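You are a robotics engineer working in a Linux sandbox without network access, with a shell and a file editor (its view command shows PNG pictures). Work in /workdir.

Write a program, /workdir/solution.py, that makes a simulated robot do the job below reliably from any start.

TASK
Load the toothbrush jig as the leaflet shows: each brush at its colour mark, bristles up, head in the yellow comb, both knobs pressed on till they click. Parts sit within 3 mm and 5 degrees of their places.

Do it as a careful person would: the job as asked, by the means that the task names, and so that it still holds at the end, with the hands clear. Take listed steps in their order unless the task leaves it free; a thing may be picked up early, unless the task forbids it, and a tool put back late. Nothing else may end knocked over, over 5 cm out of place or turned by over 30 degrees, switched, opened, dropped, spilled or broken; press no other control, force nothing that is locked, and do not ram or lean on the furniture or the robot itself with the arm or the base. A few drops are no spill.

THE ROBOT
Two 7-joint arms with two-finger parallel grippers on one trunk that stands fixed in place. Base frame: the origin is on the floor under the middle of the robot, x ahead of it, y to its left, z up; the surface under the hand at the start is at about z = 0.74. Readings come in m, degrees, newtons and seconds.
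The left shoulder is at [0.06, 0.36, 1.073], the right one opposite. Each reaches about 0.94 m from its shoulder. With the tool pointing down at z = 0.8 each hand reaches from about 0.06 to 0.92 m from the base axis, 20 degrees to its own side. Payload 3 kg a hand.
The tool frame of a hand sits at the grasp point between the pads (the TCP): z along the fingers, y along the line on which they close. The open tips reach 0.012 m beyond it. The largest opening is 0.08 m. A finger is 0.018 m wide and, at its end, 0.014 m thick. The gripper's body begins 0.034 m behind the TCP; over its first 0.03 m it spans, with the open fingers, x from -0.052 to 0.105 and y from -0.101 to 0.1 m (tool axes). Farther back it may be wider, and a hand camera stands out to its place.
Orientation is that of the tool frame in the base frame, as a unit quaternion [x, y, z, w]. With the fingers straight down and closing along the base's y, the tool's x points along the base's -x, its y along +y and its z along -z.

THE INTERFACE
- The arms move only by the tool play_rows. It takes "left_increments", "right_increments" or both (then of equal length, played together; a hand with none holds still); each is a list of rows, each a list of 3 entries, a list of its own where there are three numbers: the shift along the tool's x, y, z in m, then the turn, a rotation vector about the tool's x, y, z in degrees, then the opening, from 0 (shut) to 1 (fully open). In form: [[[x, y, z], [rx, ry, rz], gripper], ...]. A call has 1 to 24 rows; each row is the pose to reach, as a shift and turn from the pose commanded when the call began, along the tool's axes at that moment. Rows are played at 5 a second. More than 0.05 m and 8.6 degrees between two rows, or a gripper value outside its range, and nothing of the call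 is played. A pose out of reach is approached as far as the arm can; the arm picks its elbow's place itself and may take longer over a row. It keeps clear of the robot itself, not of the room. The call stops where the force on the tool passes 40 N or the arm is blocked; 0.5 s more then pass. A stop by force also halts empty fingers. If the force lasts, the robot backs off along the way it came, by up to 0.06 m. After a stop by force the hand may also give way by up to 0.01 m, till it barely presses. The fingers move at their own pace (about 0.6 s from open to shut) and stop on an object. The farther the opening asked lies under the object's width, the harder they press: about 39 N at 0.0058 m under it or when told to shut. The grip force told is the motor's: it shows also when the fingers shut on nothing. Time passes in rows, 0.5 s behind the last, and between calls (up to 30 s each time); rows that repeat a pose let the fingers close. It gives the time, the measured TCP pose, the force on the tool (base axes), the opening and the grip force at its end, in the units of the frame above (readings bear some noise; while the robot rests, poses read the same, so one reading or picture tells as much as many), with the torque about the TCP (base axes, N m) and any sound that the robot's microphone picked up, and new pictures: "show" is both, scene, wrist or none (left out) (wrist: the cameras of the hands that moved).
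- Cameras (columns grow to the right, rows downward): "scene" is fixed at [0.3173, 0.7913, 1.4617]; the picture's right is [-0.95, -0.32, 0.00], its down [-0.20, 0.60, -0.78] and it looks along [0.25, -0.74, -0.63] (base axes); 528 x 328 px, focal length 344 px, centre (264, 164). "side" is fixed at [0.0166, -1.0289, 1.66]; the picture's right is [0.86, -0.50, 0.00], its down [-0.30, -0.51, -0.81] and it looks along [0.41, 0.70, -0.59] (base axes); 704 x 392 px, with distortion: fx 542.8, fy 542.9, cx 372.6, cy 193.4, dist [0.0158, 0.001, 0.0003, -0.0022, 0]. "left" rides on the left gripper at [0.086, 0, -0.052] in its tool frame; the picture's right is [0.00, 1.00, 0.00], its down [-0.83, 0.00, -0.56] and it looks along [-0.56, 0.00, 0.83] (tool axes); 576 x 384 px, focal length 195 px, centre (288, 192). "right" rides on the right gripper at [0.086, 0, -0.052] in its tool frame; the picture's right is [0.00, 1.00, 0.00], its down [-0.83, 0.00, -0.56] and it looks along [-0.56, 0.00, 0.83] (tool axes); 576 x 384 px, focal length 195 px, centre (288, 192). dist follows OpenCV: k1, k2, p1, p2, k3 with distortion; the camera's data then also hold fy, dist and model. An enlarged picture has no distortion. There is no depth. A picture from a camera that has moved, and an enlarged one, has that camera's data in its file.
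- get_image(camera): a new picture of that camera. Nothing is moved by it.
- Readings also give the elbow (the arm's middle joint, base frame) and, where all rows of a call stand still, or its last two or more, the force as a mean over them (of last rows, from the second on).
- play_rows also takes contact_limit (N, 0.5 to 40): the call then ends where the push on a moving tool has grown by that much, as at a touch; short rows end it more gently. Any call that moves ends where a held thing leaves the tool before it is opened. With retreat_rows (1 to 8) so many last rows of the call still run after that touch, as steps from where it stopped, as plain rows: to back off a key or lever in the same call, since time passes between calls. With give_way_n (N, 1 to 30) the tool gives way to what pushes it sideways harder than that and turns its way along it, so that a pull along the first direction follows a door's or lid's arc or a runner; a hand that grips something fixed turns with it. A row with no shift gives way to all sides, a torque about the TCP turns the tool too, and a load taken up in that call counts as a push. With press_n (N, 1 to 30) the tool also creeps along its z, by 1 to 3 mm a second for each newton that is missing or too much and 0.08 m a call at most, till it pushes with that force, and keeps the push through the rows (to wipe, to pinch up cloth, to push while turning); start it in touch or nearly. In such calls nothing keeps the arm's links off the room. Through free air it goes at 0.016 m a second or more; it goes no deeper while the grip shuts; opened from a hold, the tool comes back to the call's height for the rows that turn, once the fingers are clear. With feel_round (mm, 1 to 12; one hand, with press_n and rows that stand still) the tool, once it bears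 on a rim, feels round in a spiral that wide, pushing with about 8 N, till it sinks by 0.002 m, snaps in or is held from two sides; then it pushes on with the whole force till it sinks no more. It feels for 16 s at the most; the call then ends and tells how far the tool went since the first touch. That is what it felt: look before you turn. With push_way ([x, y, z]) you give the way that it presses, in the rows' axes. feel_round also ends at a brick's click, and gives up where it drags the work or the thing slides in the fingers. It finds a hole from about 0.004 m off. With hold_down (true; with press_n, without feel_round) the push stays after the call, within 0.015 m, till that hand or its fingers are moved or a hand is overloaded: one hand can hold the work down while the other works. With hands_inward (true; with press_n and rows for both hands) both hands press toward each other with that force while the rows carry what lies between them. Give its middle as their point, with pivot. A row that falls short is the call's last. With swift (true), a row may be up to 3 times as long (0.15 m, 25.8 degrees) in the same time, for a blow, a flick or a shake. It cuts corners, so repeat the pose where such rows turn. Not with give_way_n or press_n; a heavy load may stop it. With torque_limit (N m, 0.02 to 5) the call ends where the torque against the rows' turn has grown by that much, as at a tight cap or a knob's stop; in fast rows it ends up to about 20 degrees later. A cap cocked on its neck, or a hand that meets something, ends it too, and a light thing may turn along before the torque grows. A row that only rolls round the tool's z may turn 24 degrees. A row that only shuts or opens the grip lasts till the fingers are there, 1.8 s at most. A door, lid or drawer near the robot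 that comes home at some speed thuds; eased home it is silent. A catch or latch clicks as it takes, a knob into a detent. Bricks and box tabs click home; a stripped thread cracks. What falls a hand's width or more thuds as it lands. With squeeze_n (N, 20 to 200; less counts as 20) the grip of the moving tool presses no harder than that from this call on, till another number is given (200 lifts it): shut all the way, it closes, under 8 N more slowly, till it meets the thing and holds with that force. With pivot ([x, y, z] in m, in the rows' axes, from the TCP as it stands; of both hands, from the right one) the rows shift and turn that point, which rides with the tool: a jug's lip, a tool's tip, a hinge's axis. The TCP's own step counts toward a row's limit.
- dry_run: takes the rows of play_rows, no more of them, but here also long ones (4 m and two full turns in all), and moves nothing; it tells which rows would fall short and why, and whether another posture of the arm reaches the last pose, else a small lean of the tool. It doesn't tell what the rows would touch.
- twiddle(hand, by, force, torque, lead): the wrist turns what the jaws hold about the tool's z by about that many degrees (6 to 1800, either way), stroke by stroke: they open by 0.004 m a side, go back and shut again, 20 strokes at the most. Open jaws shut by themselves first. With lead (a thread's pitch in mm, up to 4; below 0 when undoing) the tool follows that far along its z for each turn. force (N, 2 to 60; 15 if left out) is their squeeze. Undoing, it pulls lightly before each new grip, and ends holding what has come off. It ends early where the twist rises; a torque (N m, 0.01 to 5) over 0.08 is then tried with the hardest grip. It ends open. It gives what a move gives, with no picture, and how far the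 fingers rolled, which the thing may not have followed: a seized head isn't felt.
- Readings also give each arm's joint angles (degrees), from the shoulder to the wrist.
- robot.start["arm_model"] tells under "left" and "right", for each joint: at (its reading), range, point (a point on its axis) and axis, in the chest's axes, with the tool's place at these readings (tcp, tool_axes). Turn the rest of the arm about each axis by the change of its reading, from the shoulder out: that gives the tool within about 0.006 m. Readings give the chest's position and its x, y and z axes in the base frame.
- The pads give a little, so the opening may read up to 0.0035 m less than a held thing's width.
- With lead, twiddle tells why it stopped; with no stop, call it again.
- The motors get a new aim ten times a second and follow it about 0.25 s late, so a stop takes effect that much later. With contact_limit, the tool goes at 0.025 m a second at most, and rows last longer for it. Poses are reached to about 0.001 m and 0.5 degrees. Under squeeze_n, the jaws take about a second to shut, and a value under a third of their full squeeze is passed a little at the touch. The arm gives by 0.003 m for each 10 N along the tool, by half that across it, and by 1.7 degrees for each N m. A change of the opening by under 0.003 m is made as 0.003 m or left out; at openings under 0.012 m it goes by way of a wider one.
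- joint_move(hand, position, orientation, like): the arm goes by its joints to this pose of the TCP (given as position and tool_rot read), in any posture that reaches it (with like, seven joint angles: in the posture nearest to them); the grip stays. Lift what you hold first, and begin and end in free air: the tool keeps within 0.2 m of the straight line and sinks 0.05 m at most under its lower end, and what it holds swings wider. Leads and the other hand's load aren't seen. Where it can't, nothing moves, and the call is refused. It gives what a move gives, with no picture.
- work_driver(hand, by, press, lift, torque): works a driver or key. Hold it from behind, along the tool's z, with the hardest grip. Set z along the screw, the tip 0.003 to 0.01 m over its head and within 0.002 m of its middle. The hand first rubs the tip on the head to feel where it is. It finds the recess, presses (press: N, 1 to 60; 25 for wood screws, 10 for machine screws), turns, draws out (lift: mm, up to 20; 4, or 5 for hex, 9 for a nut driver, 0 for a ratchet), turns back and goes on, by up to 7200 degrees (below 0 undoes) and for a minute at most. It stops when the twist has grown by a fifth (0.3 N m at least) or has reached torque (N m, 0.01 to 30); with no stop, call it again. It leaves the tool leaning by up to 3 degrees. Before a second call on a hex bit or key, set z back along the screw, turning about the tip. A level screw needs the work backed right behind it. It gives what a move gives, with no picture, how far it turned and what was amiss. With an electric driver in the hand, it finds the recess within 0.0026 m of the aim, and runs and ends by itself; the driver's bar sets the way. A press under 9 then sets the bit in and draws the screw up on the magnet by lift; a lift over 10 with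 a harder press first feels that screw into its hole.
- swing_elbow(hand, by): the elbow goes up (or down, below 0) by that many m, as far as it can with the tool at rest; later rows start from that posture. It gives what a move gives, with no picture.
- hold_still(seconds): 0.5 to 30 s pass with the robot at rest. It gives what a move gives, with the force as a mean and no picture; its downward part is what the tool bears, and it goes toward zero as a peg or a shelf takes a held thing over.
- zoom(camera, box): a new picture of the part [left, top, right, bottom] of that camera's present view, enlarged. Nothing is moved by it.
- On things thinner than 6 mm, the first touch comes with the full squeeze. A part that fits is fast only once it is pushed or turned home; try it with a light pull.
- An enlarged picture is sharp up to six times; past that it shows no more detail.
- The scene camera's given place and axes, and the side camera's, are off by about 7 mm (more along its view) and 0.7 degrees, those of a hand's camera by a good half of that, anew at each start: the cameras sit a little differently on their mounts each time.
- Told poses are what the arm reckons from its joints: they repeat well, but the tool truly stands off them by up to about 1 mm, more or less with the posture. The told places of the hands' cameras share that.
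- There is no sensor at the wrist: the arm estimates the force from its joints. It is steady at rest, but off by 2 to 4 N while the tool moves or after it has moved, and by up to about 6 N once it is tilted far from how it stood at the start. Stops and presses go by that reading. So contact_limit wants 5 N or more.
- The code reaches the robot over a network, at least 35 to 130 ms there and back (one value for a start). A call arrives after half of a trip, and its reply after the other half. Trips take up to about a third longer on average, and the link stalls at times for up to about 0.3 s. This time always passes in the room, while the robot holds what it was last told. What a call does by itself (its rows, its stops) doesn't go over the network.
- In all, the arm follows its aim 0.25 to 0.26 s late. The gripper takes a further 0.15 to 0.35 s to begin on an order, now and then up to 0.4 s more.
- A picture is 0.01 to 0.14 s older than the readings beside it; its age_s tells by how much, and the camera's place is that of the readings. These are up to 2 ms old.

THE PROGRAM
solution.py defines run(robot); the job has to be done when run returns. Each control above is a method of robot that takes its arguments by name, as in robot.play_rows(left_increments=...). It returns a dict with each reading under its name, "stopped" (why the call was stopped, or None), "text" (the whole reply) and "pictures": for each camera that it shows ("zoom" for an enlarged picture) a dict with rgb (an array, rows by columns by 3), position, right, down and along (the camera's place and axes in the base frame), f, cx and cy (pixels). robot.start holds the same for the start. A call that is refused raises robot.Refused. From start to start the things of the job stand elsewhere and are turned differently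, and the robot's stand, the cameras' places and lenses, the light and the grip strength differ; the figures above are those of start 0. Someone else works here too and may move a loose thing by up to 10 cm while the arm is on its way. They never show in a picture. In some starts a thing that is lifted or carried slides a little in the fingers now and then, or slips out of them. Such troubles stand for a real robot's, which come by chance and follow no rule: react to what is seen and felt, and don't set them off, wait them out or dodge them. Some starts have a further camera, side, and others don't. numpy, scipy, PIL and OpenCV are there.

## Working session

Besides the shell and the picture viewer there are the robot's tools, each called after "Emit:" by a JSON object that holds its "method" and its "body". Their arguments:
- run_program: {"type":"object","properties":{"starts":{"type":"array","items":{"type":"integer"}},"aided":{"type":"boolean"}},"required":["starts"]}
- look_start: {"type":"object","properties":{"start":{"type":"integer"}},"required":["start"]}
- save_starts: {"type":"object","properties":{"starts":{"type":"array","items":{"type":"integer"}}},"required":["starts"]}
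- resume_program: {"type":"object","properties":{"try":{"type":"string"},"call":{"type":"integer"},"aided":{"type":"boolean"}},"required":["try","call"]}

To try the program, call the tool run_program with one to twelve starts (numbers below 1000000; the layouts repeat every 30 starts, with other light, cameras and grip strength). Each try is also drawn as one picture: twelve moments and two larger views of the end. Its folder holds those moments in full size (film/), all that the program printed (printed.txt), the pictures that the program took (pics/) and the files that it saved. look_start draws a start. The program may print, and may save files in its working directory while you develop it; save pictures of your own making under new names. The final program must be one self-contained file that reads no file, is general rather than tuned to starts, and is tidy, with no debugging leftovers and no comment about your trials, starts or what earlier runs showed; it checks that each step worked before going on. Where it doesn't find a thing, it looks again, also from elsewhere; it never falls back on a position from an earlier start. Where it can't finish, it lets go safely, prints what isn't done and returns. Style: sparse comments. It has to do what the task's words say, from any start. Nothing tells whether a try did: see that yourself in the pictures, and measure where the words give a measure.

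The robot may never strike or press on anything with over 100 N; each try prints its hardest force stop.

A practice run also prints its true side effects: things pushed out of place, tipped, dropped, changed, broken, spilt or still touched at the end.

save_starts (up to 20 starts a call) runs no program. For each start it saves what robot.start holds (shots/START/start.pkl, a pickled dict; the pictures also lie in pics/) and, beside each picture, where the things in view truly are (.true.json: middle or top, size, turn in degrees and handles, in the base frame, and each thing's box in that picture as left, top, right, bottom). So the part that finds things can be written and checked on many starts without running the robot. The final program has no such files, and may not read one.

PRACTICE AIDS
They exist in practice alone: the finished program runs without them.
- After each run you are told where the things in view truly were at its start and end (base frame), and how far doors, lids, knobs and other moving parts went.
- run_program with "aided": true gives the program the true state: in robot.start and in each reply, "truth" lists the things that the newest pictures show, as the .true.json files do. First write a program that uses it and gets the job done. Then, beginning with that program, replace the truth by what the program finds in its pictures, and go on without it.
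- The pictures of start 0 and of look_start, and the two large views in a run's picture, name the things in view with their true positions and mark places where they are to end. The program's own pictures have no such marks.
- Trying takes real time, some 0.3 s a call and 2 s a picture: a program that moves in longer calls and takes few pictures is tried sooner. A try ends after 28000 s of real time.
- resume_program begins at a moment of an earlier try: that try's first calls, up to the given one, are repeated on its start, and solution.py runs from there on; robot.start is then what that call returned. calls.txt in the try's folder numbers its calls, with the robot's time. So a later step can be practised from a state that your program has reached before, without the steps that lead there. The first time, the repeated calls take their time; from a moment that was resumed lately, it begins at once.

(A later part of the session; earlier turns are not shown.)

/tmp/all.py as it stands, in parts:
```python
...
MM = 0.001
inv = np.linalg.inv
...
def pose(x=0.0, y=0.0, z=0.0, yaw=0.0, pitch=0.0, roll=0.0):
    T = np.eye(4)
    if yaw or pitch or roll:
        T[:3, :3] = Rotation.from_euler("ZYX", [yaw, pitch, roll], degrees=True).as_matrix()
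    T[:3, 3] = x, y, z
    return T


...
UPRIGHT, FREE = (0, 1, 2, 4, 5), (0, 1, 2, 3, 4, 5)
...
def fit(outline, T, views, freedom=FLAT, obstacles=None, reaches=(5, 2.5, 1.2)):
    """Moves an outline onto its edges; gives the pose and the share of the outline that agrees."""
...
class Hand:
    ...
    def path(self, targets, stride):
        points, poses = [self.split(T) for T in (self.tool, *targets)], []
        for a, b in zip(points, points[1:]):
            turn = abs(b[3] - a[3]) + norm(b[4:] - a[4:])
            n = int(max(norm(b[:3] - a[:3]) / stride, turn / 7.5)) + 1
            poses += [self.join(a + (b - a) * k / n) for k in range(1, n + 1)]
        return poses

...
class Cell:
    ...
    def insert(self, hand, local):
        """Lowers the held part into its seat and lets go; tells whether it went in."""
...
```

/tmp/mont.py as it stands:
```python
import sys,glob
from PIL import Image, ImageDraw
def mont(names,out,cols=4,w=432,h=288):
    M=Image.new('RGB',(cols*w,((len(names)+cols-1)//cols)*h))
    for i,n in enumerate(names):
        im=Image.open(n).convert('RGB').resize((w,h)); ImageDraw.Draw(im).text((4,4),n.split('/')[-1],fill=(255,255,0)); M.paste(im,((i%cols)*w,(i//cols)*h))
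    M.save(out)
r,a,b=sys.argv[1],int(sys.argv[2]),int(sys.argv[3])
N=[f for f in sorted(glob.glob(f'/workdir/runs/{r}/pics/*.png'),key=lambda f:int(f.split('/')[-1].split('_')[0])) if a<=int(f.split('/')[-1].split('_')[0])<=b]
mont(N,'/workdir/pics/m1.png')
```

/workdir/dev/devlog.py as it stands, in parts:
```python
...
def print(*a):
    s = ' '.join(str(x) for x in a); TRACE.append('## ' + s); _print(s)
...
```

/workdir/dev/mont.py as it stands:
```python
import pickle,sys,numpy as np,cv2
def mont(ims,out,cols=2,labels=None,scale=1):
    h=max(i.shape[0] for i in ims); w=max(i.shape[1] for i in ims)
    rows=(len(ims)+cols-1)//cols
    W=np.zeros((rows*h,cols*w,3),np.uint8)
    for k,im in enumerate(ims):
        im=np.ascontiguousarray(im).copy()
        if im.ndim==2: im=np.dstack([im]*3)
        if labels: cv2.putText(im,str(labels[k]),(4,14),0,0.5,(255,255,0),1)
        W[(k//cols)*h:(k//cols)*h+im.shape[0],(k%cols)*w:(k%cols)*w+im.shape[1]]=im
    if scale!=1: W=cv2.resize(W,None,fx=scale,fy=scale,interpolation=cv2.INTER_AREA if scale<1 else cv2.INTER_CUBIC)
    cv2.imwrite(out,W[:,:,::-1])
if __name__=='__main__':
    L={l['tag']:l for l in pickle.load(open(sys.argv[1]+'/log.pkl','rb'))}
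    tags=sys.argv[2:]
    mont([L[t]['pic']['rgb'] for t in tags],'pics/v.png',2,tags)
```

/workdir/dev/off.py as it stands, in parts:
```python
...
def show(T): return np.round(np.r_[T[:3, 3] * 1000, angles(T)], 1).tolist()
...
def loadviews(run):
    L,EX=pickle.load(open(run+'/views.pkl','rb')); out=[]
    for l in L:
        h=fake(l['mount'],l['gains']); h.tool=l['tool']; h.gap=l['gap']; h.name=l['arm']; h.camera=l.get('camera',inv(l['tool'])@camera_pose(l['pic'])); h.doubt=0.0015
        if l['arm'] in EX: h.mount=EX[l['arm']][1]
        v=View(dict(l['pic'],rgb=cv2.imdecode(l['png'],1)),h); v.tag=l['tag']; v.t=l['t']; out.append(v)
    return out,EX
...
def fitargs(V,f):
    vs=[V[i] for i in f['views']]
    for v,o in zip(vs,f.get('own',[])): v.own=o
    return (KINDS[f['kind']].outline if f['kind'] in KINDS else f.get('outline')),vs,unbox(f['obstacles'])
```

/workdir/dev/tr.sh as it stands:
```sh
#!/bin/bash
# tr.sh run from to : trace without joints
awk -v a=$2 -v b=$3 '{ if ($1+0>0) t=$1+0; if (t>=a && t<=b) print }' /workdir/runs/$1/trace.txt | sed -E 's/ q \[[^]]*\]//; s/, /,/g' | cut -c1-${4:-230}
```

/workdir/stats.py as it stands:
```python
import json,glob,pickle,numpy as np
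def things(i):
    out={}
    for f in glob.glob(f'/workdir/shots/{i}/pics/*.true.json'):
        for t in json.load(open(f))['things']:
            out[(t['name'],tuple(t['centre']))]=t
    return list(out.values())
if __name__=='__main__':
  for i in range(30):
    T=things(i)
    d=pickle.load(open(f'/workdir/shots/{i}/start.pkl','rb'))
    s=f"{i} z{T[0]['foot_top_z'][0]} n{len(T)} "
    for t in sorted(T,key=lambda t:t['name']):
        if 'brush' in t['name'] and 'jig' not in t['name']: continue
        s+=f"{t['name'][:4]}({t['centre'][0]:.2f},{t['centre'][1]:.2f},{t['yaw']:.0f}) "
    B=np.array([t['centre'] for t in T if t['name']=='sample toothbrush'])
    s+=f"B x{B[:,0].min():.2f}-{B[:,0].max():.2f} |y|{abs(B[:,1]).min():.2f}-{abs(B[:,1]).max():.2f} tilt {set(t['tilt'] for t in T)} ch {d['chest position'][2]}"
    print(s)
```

View /workdir/pics/v.png

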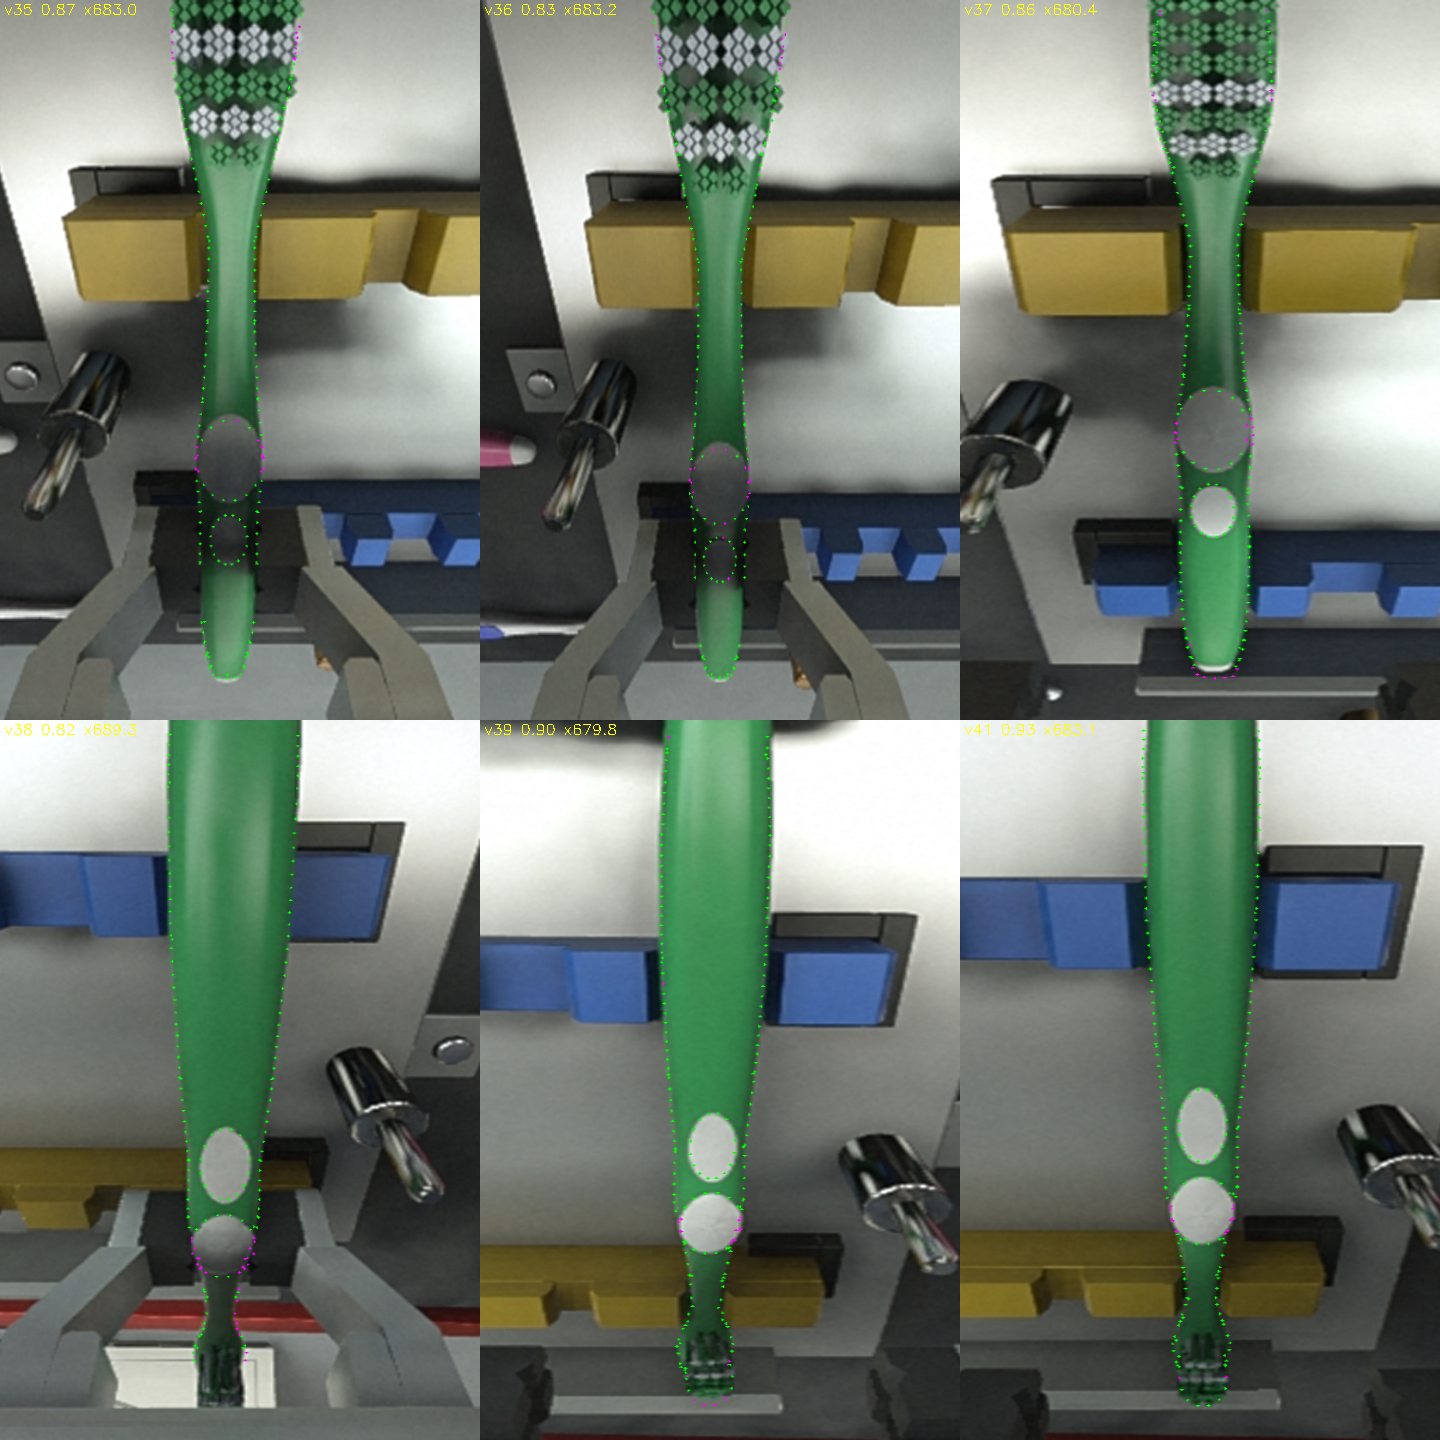

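```bash
cd /workdir/dev; grep -nE " (17[2-9]|190|213)\.[0-9]" ../runs/050_start102/calls.txt | cut -c1-100; ./tr.sh 050_start102 164 173 150; cat > /tmp/g.py <<'EOF'
import sys; sys.path.insert(0,'/workdir/dev')
from off import *
V,EX=loadviews('/workdir/runs/050_start102'); F=EX['fits']
for vi in (35,36,37,38,39,41):
    fs=[f for f in F if f['views']==[vi] and 'brush' in f['kind']]; T=fs[0]['T']; O,vs,ob=fitargs(V,fs[0])
    print(vi,[(len(f['freedom']),round(float(f['a']),2),show(inv(T)@f['S'])) for f in fs][:3])
    for st in ((5,3,-3.5),(8,4,-4),(-5,-3,3)):
        S,a=fit(O,T@pose(st[0]*MM,0,st[1]*MM,pitch=st[2]),vs,UPRIGHT,None,(3,1.5,1.2)); print('    ',st,round(float(a),2),show(inv(T)@S))
EOF
python3 /tmp/g.py
```

```text
106:106 172.1 s play_rows
107:107 175.3 s play_rows
108:108 176.2 s play_rows
109:109 176.3 s get_image
110:110 177.5 s play_rows
111:111 178.9 s play_rows
121:121 190.4 s play_rows
122:122 190.5 s zoom
137:137 213.8 s play_rows
138:138 213.9 s zoom
164.7 l [395.9,372.3,775.8] [-11.4,0.1,0.3] gap 25.0 grip 0.2 F [1.1,-2.3,-0.7] M [0.21,0.31,-0.07] v35 
166.3 l [396.7,372.1,753.2] [-11.4,-0.1,-0.1] gap 25.0 grip 0.0 F [-0.1,-1.4,0.6] M [0.3,-0.06,0.07] v35 
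167.5 l [396.7,372.1,753.2] [-11.4,-0.1,-0.1] gap 11.5 grip 31.4 F [0.1,-1.5,0.7] M [0.31,-0.06,0.06] v35 
168.9 l [397.0,372.6,793.6] [-11.4,-0.1,-0.1] gap 11.5 grip 32.2 F [0.0,-1.4,-0.7] M [0.25,0.18,-0.09] v35 
172.1 l [539.7,272.4,824.4] [-99.0,0.2,-0.0] gap 11.5 grip 31.8 F [0.8,-0.5,1.1] M [0.19,0.48,0.01] v35 
35 [(3, 0.87, [0.1, -0.1, 0.0, -0.2, 0.0, 0.0]), (5, 0.87, [-0.3, -0.1, -0.3, -0.1, -0.3, 0.0])]
     (5, 3, -3.5) 0.86 [-0.3, -0.1, -0.4, -0.1, -0.3, 0.0]
     (8, 4, -4) 0.87 [-0.1, -0.1, -0.3, -0.1, -0.4, 0.0]
     (-5, -3, 3) 0.86 [-1.4, -0.1, -1.2, -0.1, -0.0, -0.0]
36 [(3, 0.73, [-2.9, 0.2, 0.0, 0.2, 0.0, 0.0]), (5, 0.83, [-0.4, 0.1, 1.2, 0.4, -4.7, -0.0])]
     (5, 3, -3.5) 0.8 [0.9, 0.1, 2.1, 0.4, -5.1, -0.0]
     (8, 4, -4) 0.79 [0.9, 0.1, 2.2, 0.4, -5.1, -0.0]
     (-5, -3, 3) 0.81 [-1.2, 0.1, 0.6, 0.4, -4.3, -0.0]
37 [(3, 0.85, [-2.5, 0.4, 0.0, 0.3, -0.0, 0.0]), (5, 0.89, [-0.2, 0.4, 2.7, 0.3, -3.2, -0.0]), (4, 0.86, [-2.5, 0.0, 0.0, 0.3, 0.0, -3.9])]
     (5, 3, -3.5) 0.87 [0.0, 0.4, 2.8, 0.3, -4.0, -0.0]
     (8, 4, -4) 0.85 [0.2, 0.4, 2.9, 0.3, -4.2, -0.0]
     (-5, -3, 3) 0.88 [-0.2, 0.4, 3.1, 0.3, -1.8, 0.0]
38 [(3, 0.76, [10.4, 0.2, 0.0, -0.3, -0.0, 0.0]), (5, 0.8, [6.3, 0.0, 2.5, -0.6, -4.9, 0.0]), (5, 0.8, [6.3, 0.0, 2.5, -0.6, -4.9, 0.0])]
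     (5, 3, -3.5) 0.83 [5.4, 0.1, 4.0, -0.5, -7.1, 0.0]
     (8, 4, -4) 0.85 [6.9, 0.0, 2.8, -0.6, -5.4, 0.0]
     (-5, -3, 3) 0.56 [-4.3, 0.3, -0.2, -0.2, -0.6, -0.0]
39 [(3, 0.89, [-3.9, 0.1, 0.0, -0.1, -0.0, 0.0]), (5, 0.9, [-4.2, 0.1, 0.7, -0.2, 1.5, -0.0]), (4, 0.9, [-3.9, -0.4, 0.0, -0.2, -0.0, -4.5])]
     (5, 3, -3.5) 0.79 [-3.5, 0.2, 3.4, -0.0, -1.4, 0.0]
     (8, 4, -4) 0.65 [-0.8, -0.2, 5.7, -0.3, -1.8, 0.0]
     (-5, -3, 3) 0.9 [-4.1, 0.1, 0.5, -0.2, 2.0, -0.0]
41 [(3, 0.93, [-0.5, -0.1, 0.0, -0.2, -0.0, 0.0]), (5, 0.93, [1.2, -0.1, -2.8, -0.2, -1.6, 0.0]), (4, 0.93, [-0.6, -0.3, 0.0, -0.2, 0.0, -1.8])]
     (5, 3, -3.5) 0.92 [1.4, -0.1, -2.7, -0.2, -2.7, 0.0]
     (8, 4, -4) 0.8 [4.1, -0.1, -3.1, -0.2, -1.1, 0.0]
     (-5, -3, 3) 0.88 [1.5, -0.1, -4.3, -0.2, 0.4, -0.0]
```

```bash
cd /workdir/dev && ls -la && wc -l p*.py && cat final.py
```

```text
total 396
drwxr-xr-x 7 agent agent  4096 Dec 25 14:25 .
drwxr-xr-x 8 agent agent  4096 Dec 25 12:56 ..
-rw-r--r-- 1 agent agent  1853 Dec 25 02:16 base0.py
-rw-r--r-- 1 agent agent   946 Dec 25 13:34 bench0.py
-rw-r--r-- 1 agent agent   771 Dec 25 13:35 bench1.py
-rw-r--r-- 1 agent agent   632 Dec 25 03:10 bm.npy
-rw-r--r-- 1 agent agent  3690 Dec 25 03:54 bm.py
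-rwxr-xr-x 1 agent agent   166 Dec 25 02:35 build.sh
-rw-r--r-- 1 agent agent   176 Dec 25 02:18 cal0.npy
-rw-r--r-- 1 agent agent  1591 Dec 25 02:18 cal1.py
-rw-r--r-- 1 agent agent 10640 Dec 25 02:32 cal2.pkl
-rw-r--r-- 1 agent agent  3777 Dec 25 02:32 cal2.py
-rw-r--r-- 1 agent agent 85104 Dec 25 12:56 clean_v5.py
-rw-r--r-- 1 agent agent  2578 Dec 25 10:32 devlog.py
-rw-r--r-- 1 agent agent   134 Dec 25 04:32 ed.py
-rw-r--r-- 1 agent agent   302 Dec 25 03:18 errs.py
-rw-r--r-- 1 agent agent  1731 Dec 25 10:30 final.py
-rw-r--r-- 1 agent agent   799 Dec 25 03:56 gb.py
-rw-r--r-- 1 agent agent  1747 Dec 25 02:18 geo.py
-rw-r--r-- 1 agent agent   527 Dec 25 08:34 gv.py
-rw-r--r-- 1 agent agent   286 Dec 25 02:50 jy.pkl
-rw-r--r-- 1 agent agent  2160 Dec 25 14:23 mg.py
-rw-r--r-- 1 agent agent   840 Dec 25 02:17 mont.py
-rw-r--r-- 1 agent agent  2612 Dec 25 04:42 off.py
-rw-r--r-- 1 agent agent  3973 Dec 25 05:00 p1_geometry.py
-rw-r--r-- 1 agent agent  7450 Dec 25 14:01 p2_shapes.py
-rw-r--r-- 1 agent agent 25380 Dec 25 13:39 p3_vision.py
-rw-r--r-- 1 agent agent  8392 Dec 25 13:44 p4_hand.py
-rw-r--r-- 1 agent agent 13706 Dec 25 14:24 p5_plan.py
-rw-r--r-- 1 agent agent 31507 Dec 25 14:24 p6_job.py
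-rw-r--r-- 1 agent agent   838 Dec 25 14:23 rl.py
-rw-r--r-- 1 agent agent  1248 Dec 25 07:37 rm.py
-rw-r--r-- 1 agent agent   714 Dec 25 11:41 rq.py
-rw-r--r-- 1 agent agent  1361 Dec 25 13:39 rs.py
-rw-r--r-- 1 agent agent   734 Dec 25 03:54 sb.py
-rwxr-xr-x 1 agent agent   514 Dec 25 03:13 sm.sh
-rw-r--r-- 1 agent agent   255 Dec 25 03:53 t1.py
-rw-r--r-- 1 agent agent   283 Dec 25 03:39 t_a.py
-rw-r--r-- 1 agent agent   322 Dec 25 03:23 t_b.py
-rw-r--r-- 1 agent agent  2174 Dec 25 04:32 t_drop.py
-rw-r--r-- 1 agent agent  1287 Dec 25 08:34 t_fail.py
-rw-r--r-- 1 agent agent   854 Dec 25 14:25 t_roll.py
-rw-r--r-- 1 agent agent  1536 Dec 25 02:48 t_survey.py
-rw-r--r-- 1 agent agent   786 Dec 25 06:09 t_tow.py
-rw-r--r-- 1 agent agent  1275 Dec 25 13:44 t_truth.py
-rw-r--r-- 1 agent agent  1130 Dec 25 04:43 t_turn.py
-rw-r--r-- 1 agent agent   711 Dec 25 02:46 td.py
-rw-r--r-- 1 agent agent   506 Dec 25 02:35 tj.py
-rw-r--r-- 1 agent agent  1522 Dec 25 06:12 tp.py
-rw-r--r-- 1 agent agent   762 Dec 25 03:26 tq.py
-rwxr-xr-x 1 agent agent   210 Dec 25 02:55 tr.sh
drwxr-xr-x 2 agent agent  4096 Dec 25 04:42 v1
drwxr-xr-x 2 agent agent  4096 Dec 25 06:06 v2
drwxr-xr-x 2 agent agent  4096 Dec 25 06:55 v3
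drwxr-xr-x 2 agent agent  4096 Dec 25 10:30 v4
drwxr-xr-x 2 agent agent  4096 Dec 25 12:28 v5
-rw-r--r-- 1 agent agent   675 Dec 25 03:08 vf.py
-rw-r--r-- 1 agent agent   203 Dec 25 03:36 vv.py
  116 p1_geometry.py
  144 p2_shapes.py
  485 p3_vision.py
  179 p4_hand.py
  257 p5_plan.py
  635 p6_job.py
 1816 total
import ast,glob,re
src=''.join(open(f).read().rstrip('\n')+'\n\n\n' for f in sorted(glob.glob('p[0-9]*.py')))
L=src.split('\n'); drop=set()
for n in ast.walk(ast.parse(src)):
    if isinstance(n,(ast.Expr,ast.Assign)):
        t=ast.get_source_segment(src,n)
        if t.startswith(('note(','TAG[','EXTRA.')): drop|=set(range(n.lineno-1,n.end_lineno))
out='\n'.join(l for i,l in enumerate(L) if i not in drop).rstrip('\n')+'\n'
ast.parse(out); open('../solution.py','w').write(out)
words=re.findall(r'[A-Za-z_]\w*',out)
import collections; c=collections.Counter(words)
names=set()
for n in ast.walk(ast.parse(out)):
    if isinstance(n,(ast.FunctionDef,ast.ClassDef)): names.add(n.name)
    if isinstance(n,ast.Name) and isinstance(n.ctx,ast.Store): names.add(n.id)
    if isinstance(n,ast.Attribute) and isinstance(n.ctx,ast.Store): names.add(n.attr)
    if isinstance(n,ast.arg): names.add(n.arg)
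loads={n.id for n in ast.walk(ast.parse(out)) if isinstance(n,ast.Name) and isinstance(n.ctx,ast.Load)}|{n.attr for n in ast.walk(ast.parse(out)) if isinstance(n,ast.Attribute) and isinstance(n.ctx,ast.Load)}
print('never read:',sorted(names-loads))
for f in ast.walk(ast.parse(out)):
    if isinstance(f,ast.FunctionDef):
        st={n.id for n in ast.walk(f) if isinstance(n,ast.Name) and isinstance(n.ctx,ast.Store)}|{a.arg for a in f.args.args}
        ld={n.id for n in ast.walk(f) if isinstance(n,ast.Name) and isinstance(n.ctx,ast.Load)}
        if st-ld-{'_','self'}: print('unused local',f.name,st-ld-{'_'})
print(len(out.split('\n')),'lines; long:',[(i+1,len(l)) for i,l in enumerate(out.split('\n')) if len(l)>120])
print([w for w in ('note','show','TAG','EXTRA','open','pickle') if re.search(r'\b'+w+r'\b[(\[.]',out)])
```

```bash
cd /workdir/dev && cat p1*.py p2*.py
```

```text
"""Loads the toothbrush jig: two combs, ten brushes, the keeper bar and two knobs.

Everything is measured with the hand cameras. Lengths are in m, angles in degrees.
Poses are 4 x 4 matrices in the base frame. A part's own frame sits in the middle of
its underside, with x along its length (towards the head of a brush).
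"""
import collections
import contextlib
import functools
import itertools

import cv2
import numpy as np
from scipy.optimize import least_squares
from scipy.spatial.transform import Rotation

MM = 0.001
inv = np.linalg.inv
norm = np.linalg.norm


class Trouble(Exception):
    """A step did not work; the parts have to be looked at again."""


class Lost(Exception):
    """The job cannot go on."""


# ---------------------------------------------------------------- geometry

def pose(x=0.0, y=0.0, z=0.0, yaw=0.0, pitch=0.0, roll=0.0):
    T = np.eye(4)
    if yaw or pitch or roll:
        T[:3, :3] = Rotation.from_euler("ZYX", [yaw, pitch, roll], degrees=True).as_matrix()
    T[:3, 3] = x, y, z
    return T


def twist(v):
    """The pose for a shift and a rotation vector in radians."""
    T = np.eye(4)
    T[:3, :3] = cv2.Rodrigues(np.array(v[3:6], float))[0]
    T[:3, 3] = v[:3]
    return T


def apply(T, points):
    return np.asarray(points) @ T[:3, :3].T + T[:3, 3]


def raised(T, height):
    return pose(z=height) @ T


def angles(T):
    """Yaw, pitch and roll."""
    return np.degrees([np.arctan2(T[1, 0], T[0, 0]), -np.arcsin(np.clip(T[2, 0], -1, 1)),
                       np.arctan2(T[2, 1], T[2, 2])])


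def wrap(angle, middle=0.0):
    return (angle - middle + 180) % 360 - 180 + middle


def block(x, y, z):
    """The corners of a box, from its ranges in mm."""
    return np.array(list(itertools.product(x, y, z)), float) * MM


def disc(x, y, z, rx, ry=None, n=16):
    a = np.arange(n) * 2 * np.pi / n
    return np.column_stack([x + rx * np.cos(a), y + (ry or rx) * np.sin(a), np.full(n, z)]) * MM


def spans(low, high, n):
    cuts = np.linspace(low, high, n + 1)
    return list(zip(cuts, cuts[1:]))


class Boxes:
    """Oriented boxes that stand in the way of the hand or of the view."""

    def __init__(self, placed):
        items = [(T, piece.min(0), piece.max(0)) for T, pieces in placed for piece in pieces]
        self.middle = np.array([apply(T, (low + high) / 2) for T, low, high in items])
        self.axes = np.array([T[:3, :3].T for T, _, _ in items])
        self.half = np.array([(high - low) / 2 for _, low, high in items])

    def clearance(self, other, T, limit=20 * MM):
        """The least gap, up to the limit, to other boxes that are moved by T."""
        middle, axes = apply(T, other.middle), other.axes @ T[:3, :3].T
        extent = [np.einsum("nak,na->nk", np.abs(a), h) for a, h in ((self.axes, self.half), (axes, other.half))]
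        offset = self.middle[:, None] - middle
        i, j = np.nonzero((np.abs(offset) - extent[0][:, None] - extent[1] < limit).all(-1))
        if not len(i):
            return limit
        a, b = self.axes[i], axes[j]
        ways = np.concatenate([a, b, np.cross(a[:, :, None], b[:, None]).reshape(-1, 9, 3) + 1e-9], 1)
        ways /= norm(ways, axis=2, keepdims=True)
        gaps = np.abs(ways @ offset[i, j, :, None])
        for own, half in ((a, self.half[i]), (b, other.half[j])):
            gaps -= np.abs(ways @ own.transpose(0, 2, 1)) @ half[..., None]
        return min(limit, gaps.max(1).min())

    def hide(self, eye, points, margin=0.0):
        """Which points the boxes hide from the eye."""
        hidden = np.zeros(len(points), bool)
        for middle, axes, half in zip(self.middle, self.axes, self.half + margin):
            start, ray = axes @ (eye - middle), (points - eye) @ axes.T + 1e-12
            a, b = (-half - start) / ray, (half - start) / ray
            near, far = np.minimum(a, b).max(1), np.maximum(a, b).min(1)
            hidden |= (near < far) & (near > 0) & (far < 1)
        return hidden


# ---------------------------------------------------------------- shapes
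# Sizes are given in mm, as are the places on the jig.
# An outline is a list of (shade, convex pieces); the shade is what sets it off in a picture.

PLATE = 10 * MM
SLOTS = [29 * (4.5 - i) for i in range(10)]
MARK_X, POST_X, POST_Y = -110.5, 5.5, 166
COMB_X = {"yellow": 48.5, "blue": -48.5}
COMB_FLOOR, SOCKET_TOP, SHOULDER, PIN_TOP = 16, 7.6, 29, 52.5


def socket(x, side):
    return [block((x - 12.4, x + 12.4), (156.7 * side, 161.8 * side), (0, SOCKET_TOP))] + [
        block((x + 7.6 * s, x + 12.4 * s), (140.2 * side, 156.7 * side), (0, SOCKET_TOP)) for s in (1, -1)]


def mark(y, inset=0):
    return block((MARK_X - 6.9 + inset, MARK_X + 6.9 - inset), (y - 10.4 + inset, y + 10.4 - inset), (0,))


SOCKETS = [piece for x in COMB_X.values() for side in (1, -1) for piece in socket(x, side)]
WALLS = [block(x, (-146, 146), (0, 25)) for x in ((-102.5, -96.5), (97, 103))]
POSTS = [block((POST_X - r, POST_X + r), (y - r, y + r), (0, top))
         for y in (POST_Y, -POST_Y) for r, top in ((8, SHOULDER), (3, PIN_TOP))]
BASE = [block((-120, 105), (-179, 179), (-10, 0)), block((-12, 12), (-200, 200), (-10, -4))]
JIG_SOLID = BASE + WALLS + POSTS + SOCKETS
PLATE_RIM = [block(x, y, (0,)) for x in spans(-120, 105, 4) for y in spans(-179, 179, 6)]


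def comb_outline(colour, slot, halo):
    """A bright colour spreads beyond its edges by the halo."""
    sides = [-156] + [y + s * slot / 2 for y in SLOTS[::-1] for s in (-1, 1)] + [156]
    teeth, across = list(zip(sides[::2], sides[1::2])), (-7 - halo, 7 + halo)
    body = [block(x, across, (0, COMB_FLOOR + halo)) for x in spans(-156, 156, 12)]
    body += [np.vstack([block((a - halo / 2, b + halo / 2), across, (COMB_FLOOR, 22 + halo)),
                        block((a + 1.6 - halo / 2, b - 1.6 + halo / 2), across, (26 + halo,))]) for a, b in teeth]
    return [(colour, body), ("lit " + colour, [block((a + 1.6, b - 1.6), (-7, 7), (26,)) for a, b in teeth])]


def brush_pieces():
    """The brush from tail to head; a section is its place, half width, bottom and top."""
    sections = [(-94.4, 2.5, 1.6, 8.3), (-91.5, 4.7, 1.4, 9.3), (-87.2, 5.1, 5.2, 9.6), (-82, 5.8, 0, 10.5),
                (-70, 6.7, -0.5, 11.6), (-50, 7.2, -0.4, 11.8), (-25, 6.8, -0.4, 12), (-5, 6, -0.4, 11.4),
                (12, 6.5, -0.4, 11.5), (27, 4.7, 1.1, 10.3), (42, 3.6, 2, 7.7), (55, 3.1, 1.8, 6.6), (64, 4.7, 1, 7.5),
                (76, 6.8, 0.6, 6.2), (87, 5.9, 1.4, 6.4), (92, 3.7, 2.4, 6), (94.1, 1.3, 2.9, 4.4)]
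    cos, sin = (1.035 * f(np.radians(np.arange(15, 360, 30))) for f in (np.cos, np.sin))
    rings = [np.column_stack([np.full(12, x), half * cos, (high + low + (high - low) * sin) / 2])
             for x, half, low, high in sections]
    return [np.vstack(pair) * MM for pair in zip(rings, rings[1:])]


BRUSH_CAP, BRUSH_BODY = np.vstack(brush_pieces()[:2]), brush_pieces()[2:]
BRUSH_PADS = [disc(-8.2, 0, 11.2, 9.3, 3.9), disc(15.9, 0, 11.1, 10.8, 5.8)]
BRISTLES = np.vstack([disc(77.9, 0, z, 13.2, 5.3, 12) for z in (5, 17.8)])


def rolled(roll):
    """A turn of a brush about its middle line."""
    return pose(z=5.7 * MM, roll=roll) @ pose(z=-5.7 * MM)


class Kind:
    """A sort of part, lying in one way. The pads grip it up to its flank; turns leave it looking the same."""

    def __init__(self, sort, colour, outline, solid, width, flank, turns):
        self.sort, self.colour, self.name = sort, colour, f"{colour} {sort}"
        self.outline, self.solid, self.turns = outline, solid, turns
        self.width, self.flank = width * MM, flank * MM
        self.boxes, self.corners = Boxes([(pose(), solid)]), np.vstack(solid)
        self.half, _, self.top = self.corners.max(0)
        self.back = solid[0][:, 2].max()
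        self.upright, self.stance, self.stances, self.righted = self, pose(), [self], None

    def turned(self, turn):
        S = turn @ pose(z=-self.back / 2)
        S = raised(S, -apply(S, self.corners)[:, 2].min())
        outline = [(shade, [apply(S, p) for p in pieces if np.ptp(p[:, 2])]) for shade, pieces in self.outline]
        solid = [apply(S, piece) for piece in self.solid]
        _, width, height = np.ptp(solid[0], axis=0) / MM
        kind = Kind(self.sort, self.colour, outline, solid, width, 0.5 * height + 3, (0,))
        kind.upright, kind.stance = self.upright, S @ self.stance
        return kind

    def tumble(self, turn, righted):
        """Adds a way to lie after a fall; a quarter turn leads from it to the righted one."""
        self.stances.append(self.turned(turn))
        self.stances[-1].righted = righted
        return self.stances[-1]


def brush_kind(colour):
    outline = [(colour, BRUSH_BODY + [BRISTLES]), ("not " + colour, BRUSH_PADS)]
    if colour == "white":
        outline = [("light", BRUSH_BODY[:10]), ("blue", BRUSH_PADS + [BRUSH_CAP, BRISTLES])]
    solid = [block((-94, 30), (-7, 7), (0, 11)), block((30, 62), (-4.5, 4.5), (0, 9)),
             block((62, 94), (-6.5, 6.5), (0, 18))]
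    kind = Kind("brush", colour, outline, solid, 13, 8, (0,))
    sides = [kind.tumble(pose(roll=roll), kind) for roll in (90, -90)]
    kind.tumble(pose(pitch=-2.5, roll=180), sides[0])
    return kind


def comb_kind(colour, slot, halo):
    solid = [block((-156, 156), (-7, 7), (0, 26))]
    kind = Kind("comb", colour, comb_outline(colour, slot, halo), solid, 14, 24, (0, 180))
    kind.tumble(pose(roll=180), kind.tumble(pose(roll=90), kind))
    return kind


BRUSHES = {colour: brush_kind(colour) for colour in ("green", "pink", "orange", "white")}
SEATED_BRUSH = [block((-94, 8), (-5, 5), (0, 11)), block((8, 62), (-4, 4), (0, 11)),
                block((62, 94), (-6.5, 6.5), (0, 14))]  # it yields a little
NECK = (26, 19)
COMBS = {"blue": comb_kind("blue", 15.9, 0.1), "yellow": comb_kind("yellow", 8.7, 0.65)}
BAR = Kind("bar", "red", [("red", [block(x, (-9, 9), (0, 10)) for x in spans(-178, 178, 12)]),
                          ("not lit red", [disc(x, 0, 10, 3.6) for x in (POST_Y, -POST_Y)])],
           [block((-178, 178), (-9, 9), (0, 10))], 18, 10, (0, 180))
BAR.tumble(pose(roll=90), BAR)
KNOB = Kind("knob", "brass",
            [("brass", [np.vstack([disc(0, 0, z, r, n=24) for z, r in ((0, 9), (16.5, 9), (18, 7.7))])])],
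            [block((-9, 9), (-9, 9), (0, 18))], 18, 16, range(0, 360, 30))
LYING_KNOB = KNOB.tumble(pose(pitch=90), KNOB)
UPTURNED_KNOB = KNOB.tumble(pose(pitch=180), LYING_KNOB)
AROUND_KNOB = [disc(22 * np.cos(a), 22 * np.sin(a), 0, 4) for a in np.arange(12) * np.pi / 6]
LEAFLET_LEAN = pose(pitch=30)
LEAFLET = [block((0, 30), (-212, 212), (-10, 310))]
LEAFLET_FACE = [apply(LEAFLET_LEAN, block((0,), y, z)) for y in spans(-210, 210, 6) for z in spans(0, 240, 4)]


def finger_pieces(gap):
    """Both fingers in the tool frame."""
    h = gap / MM / 2
    steps = (((-9, 9), 0, 14.5, (-5, 12)), ((-10, 10), 7, 20, (-13, -5)), ((-10.5, 10.5), 10, 26, (-34, -13)))
    return [block(x, (s * (h + a), s * (h + b)), z) for s in (1, -1) for x, a, b, z in steps]


PALM = [block((-24, 24), (-102, 102), (-60, -34))]
BODY = [(pose(), PALM + [block((-32, 32), (-103, 103), (-125, -60)), block((-53, -24), (-19, 19), (-82, -41)),
                         block((-90, 90), (-90, 90), (-230, -125))]),
        (pose(94 * MM, 0, -65 * MM, pitch=-34), [block((-15, 15), (-15, 15), (-15, 15))])]
HAND_BODY = Boxes(BODY)
WHOLE_HAND = Boxes(BODY + [(pose(), finger_pieces(0.03))])
```

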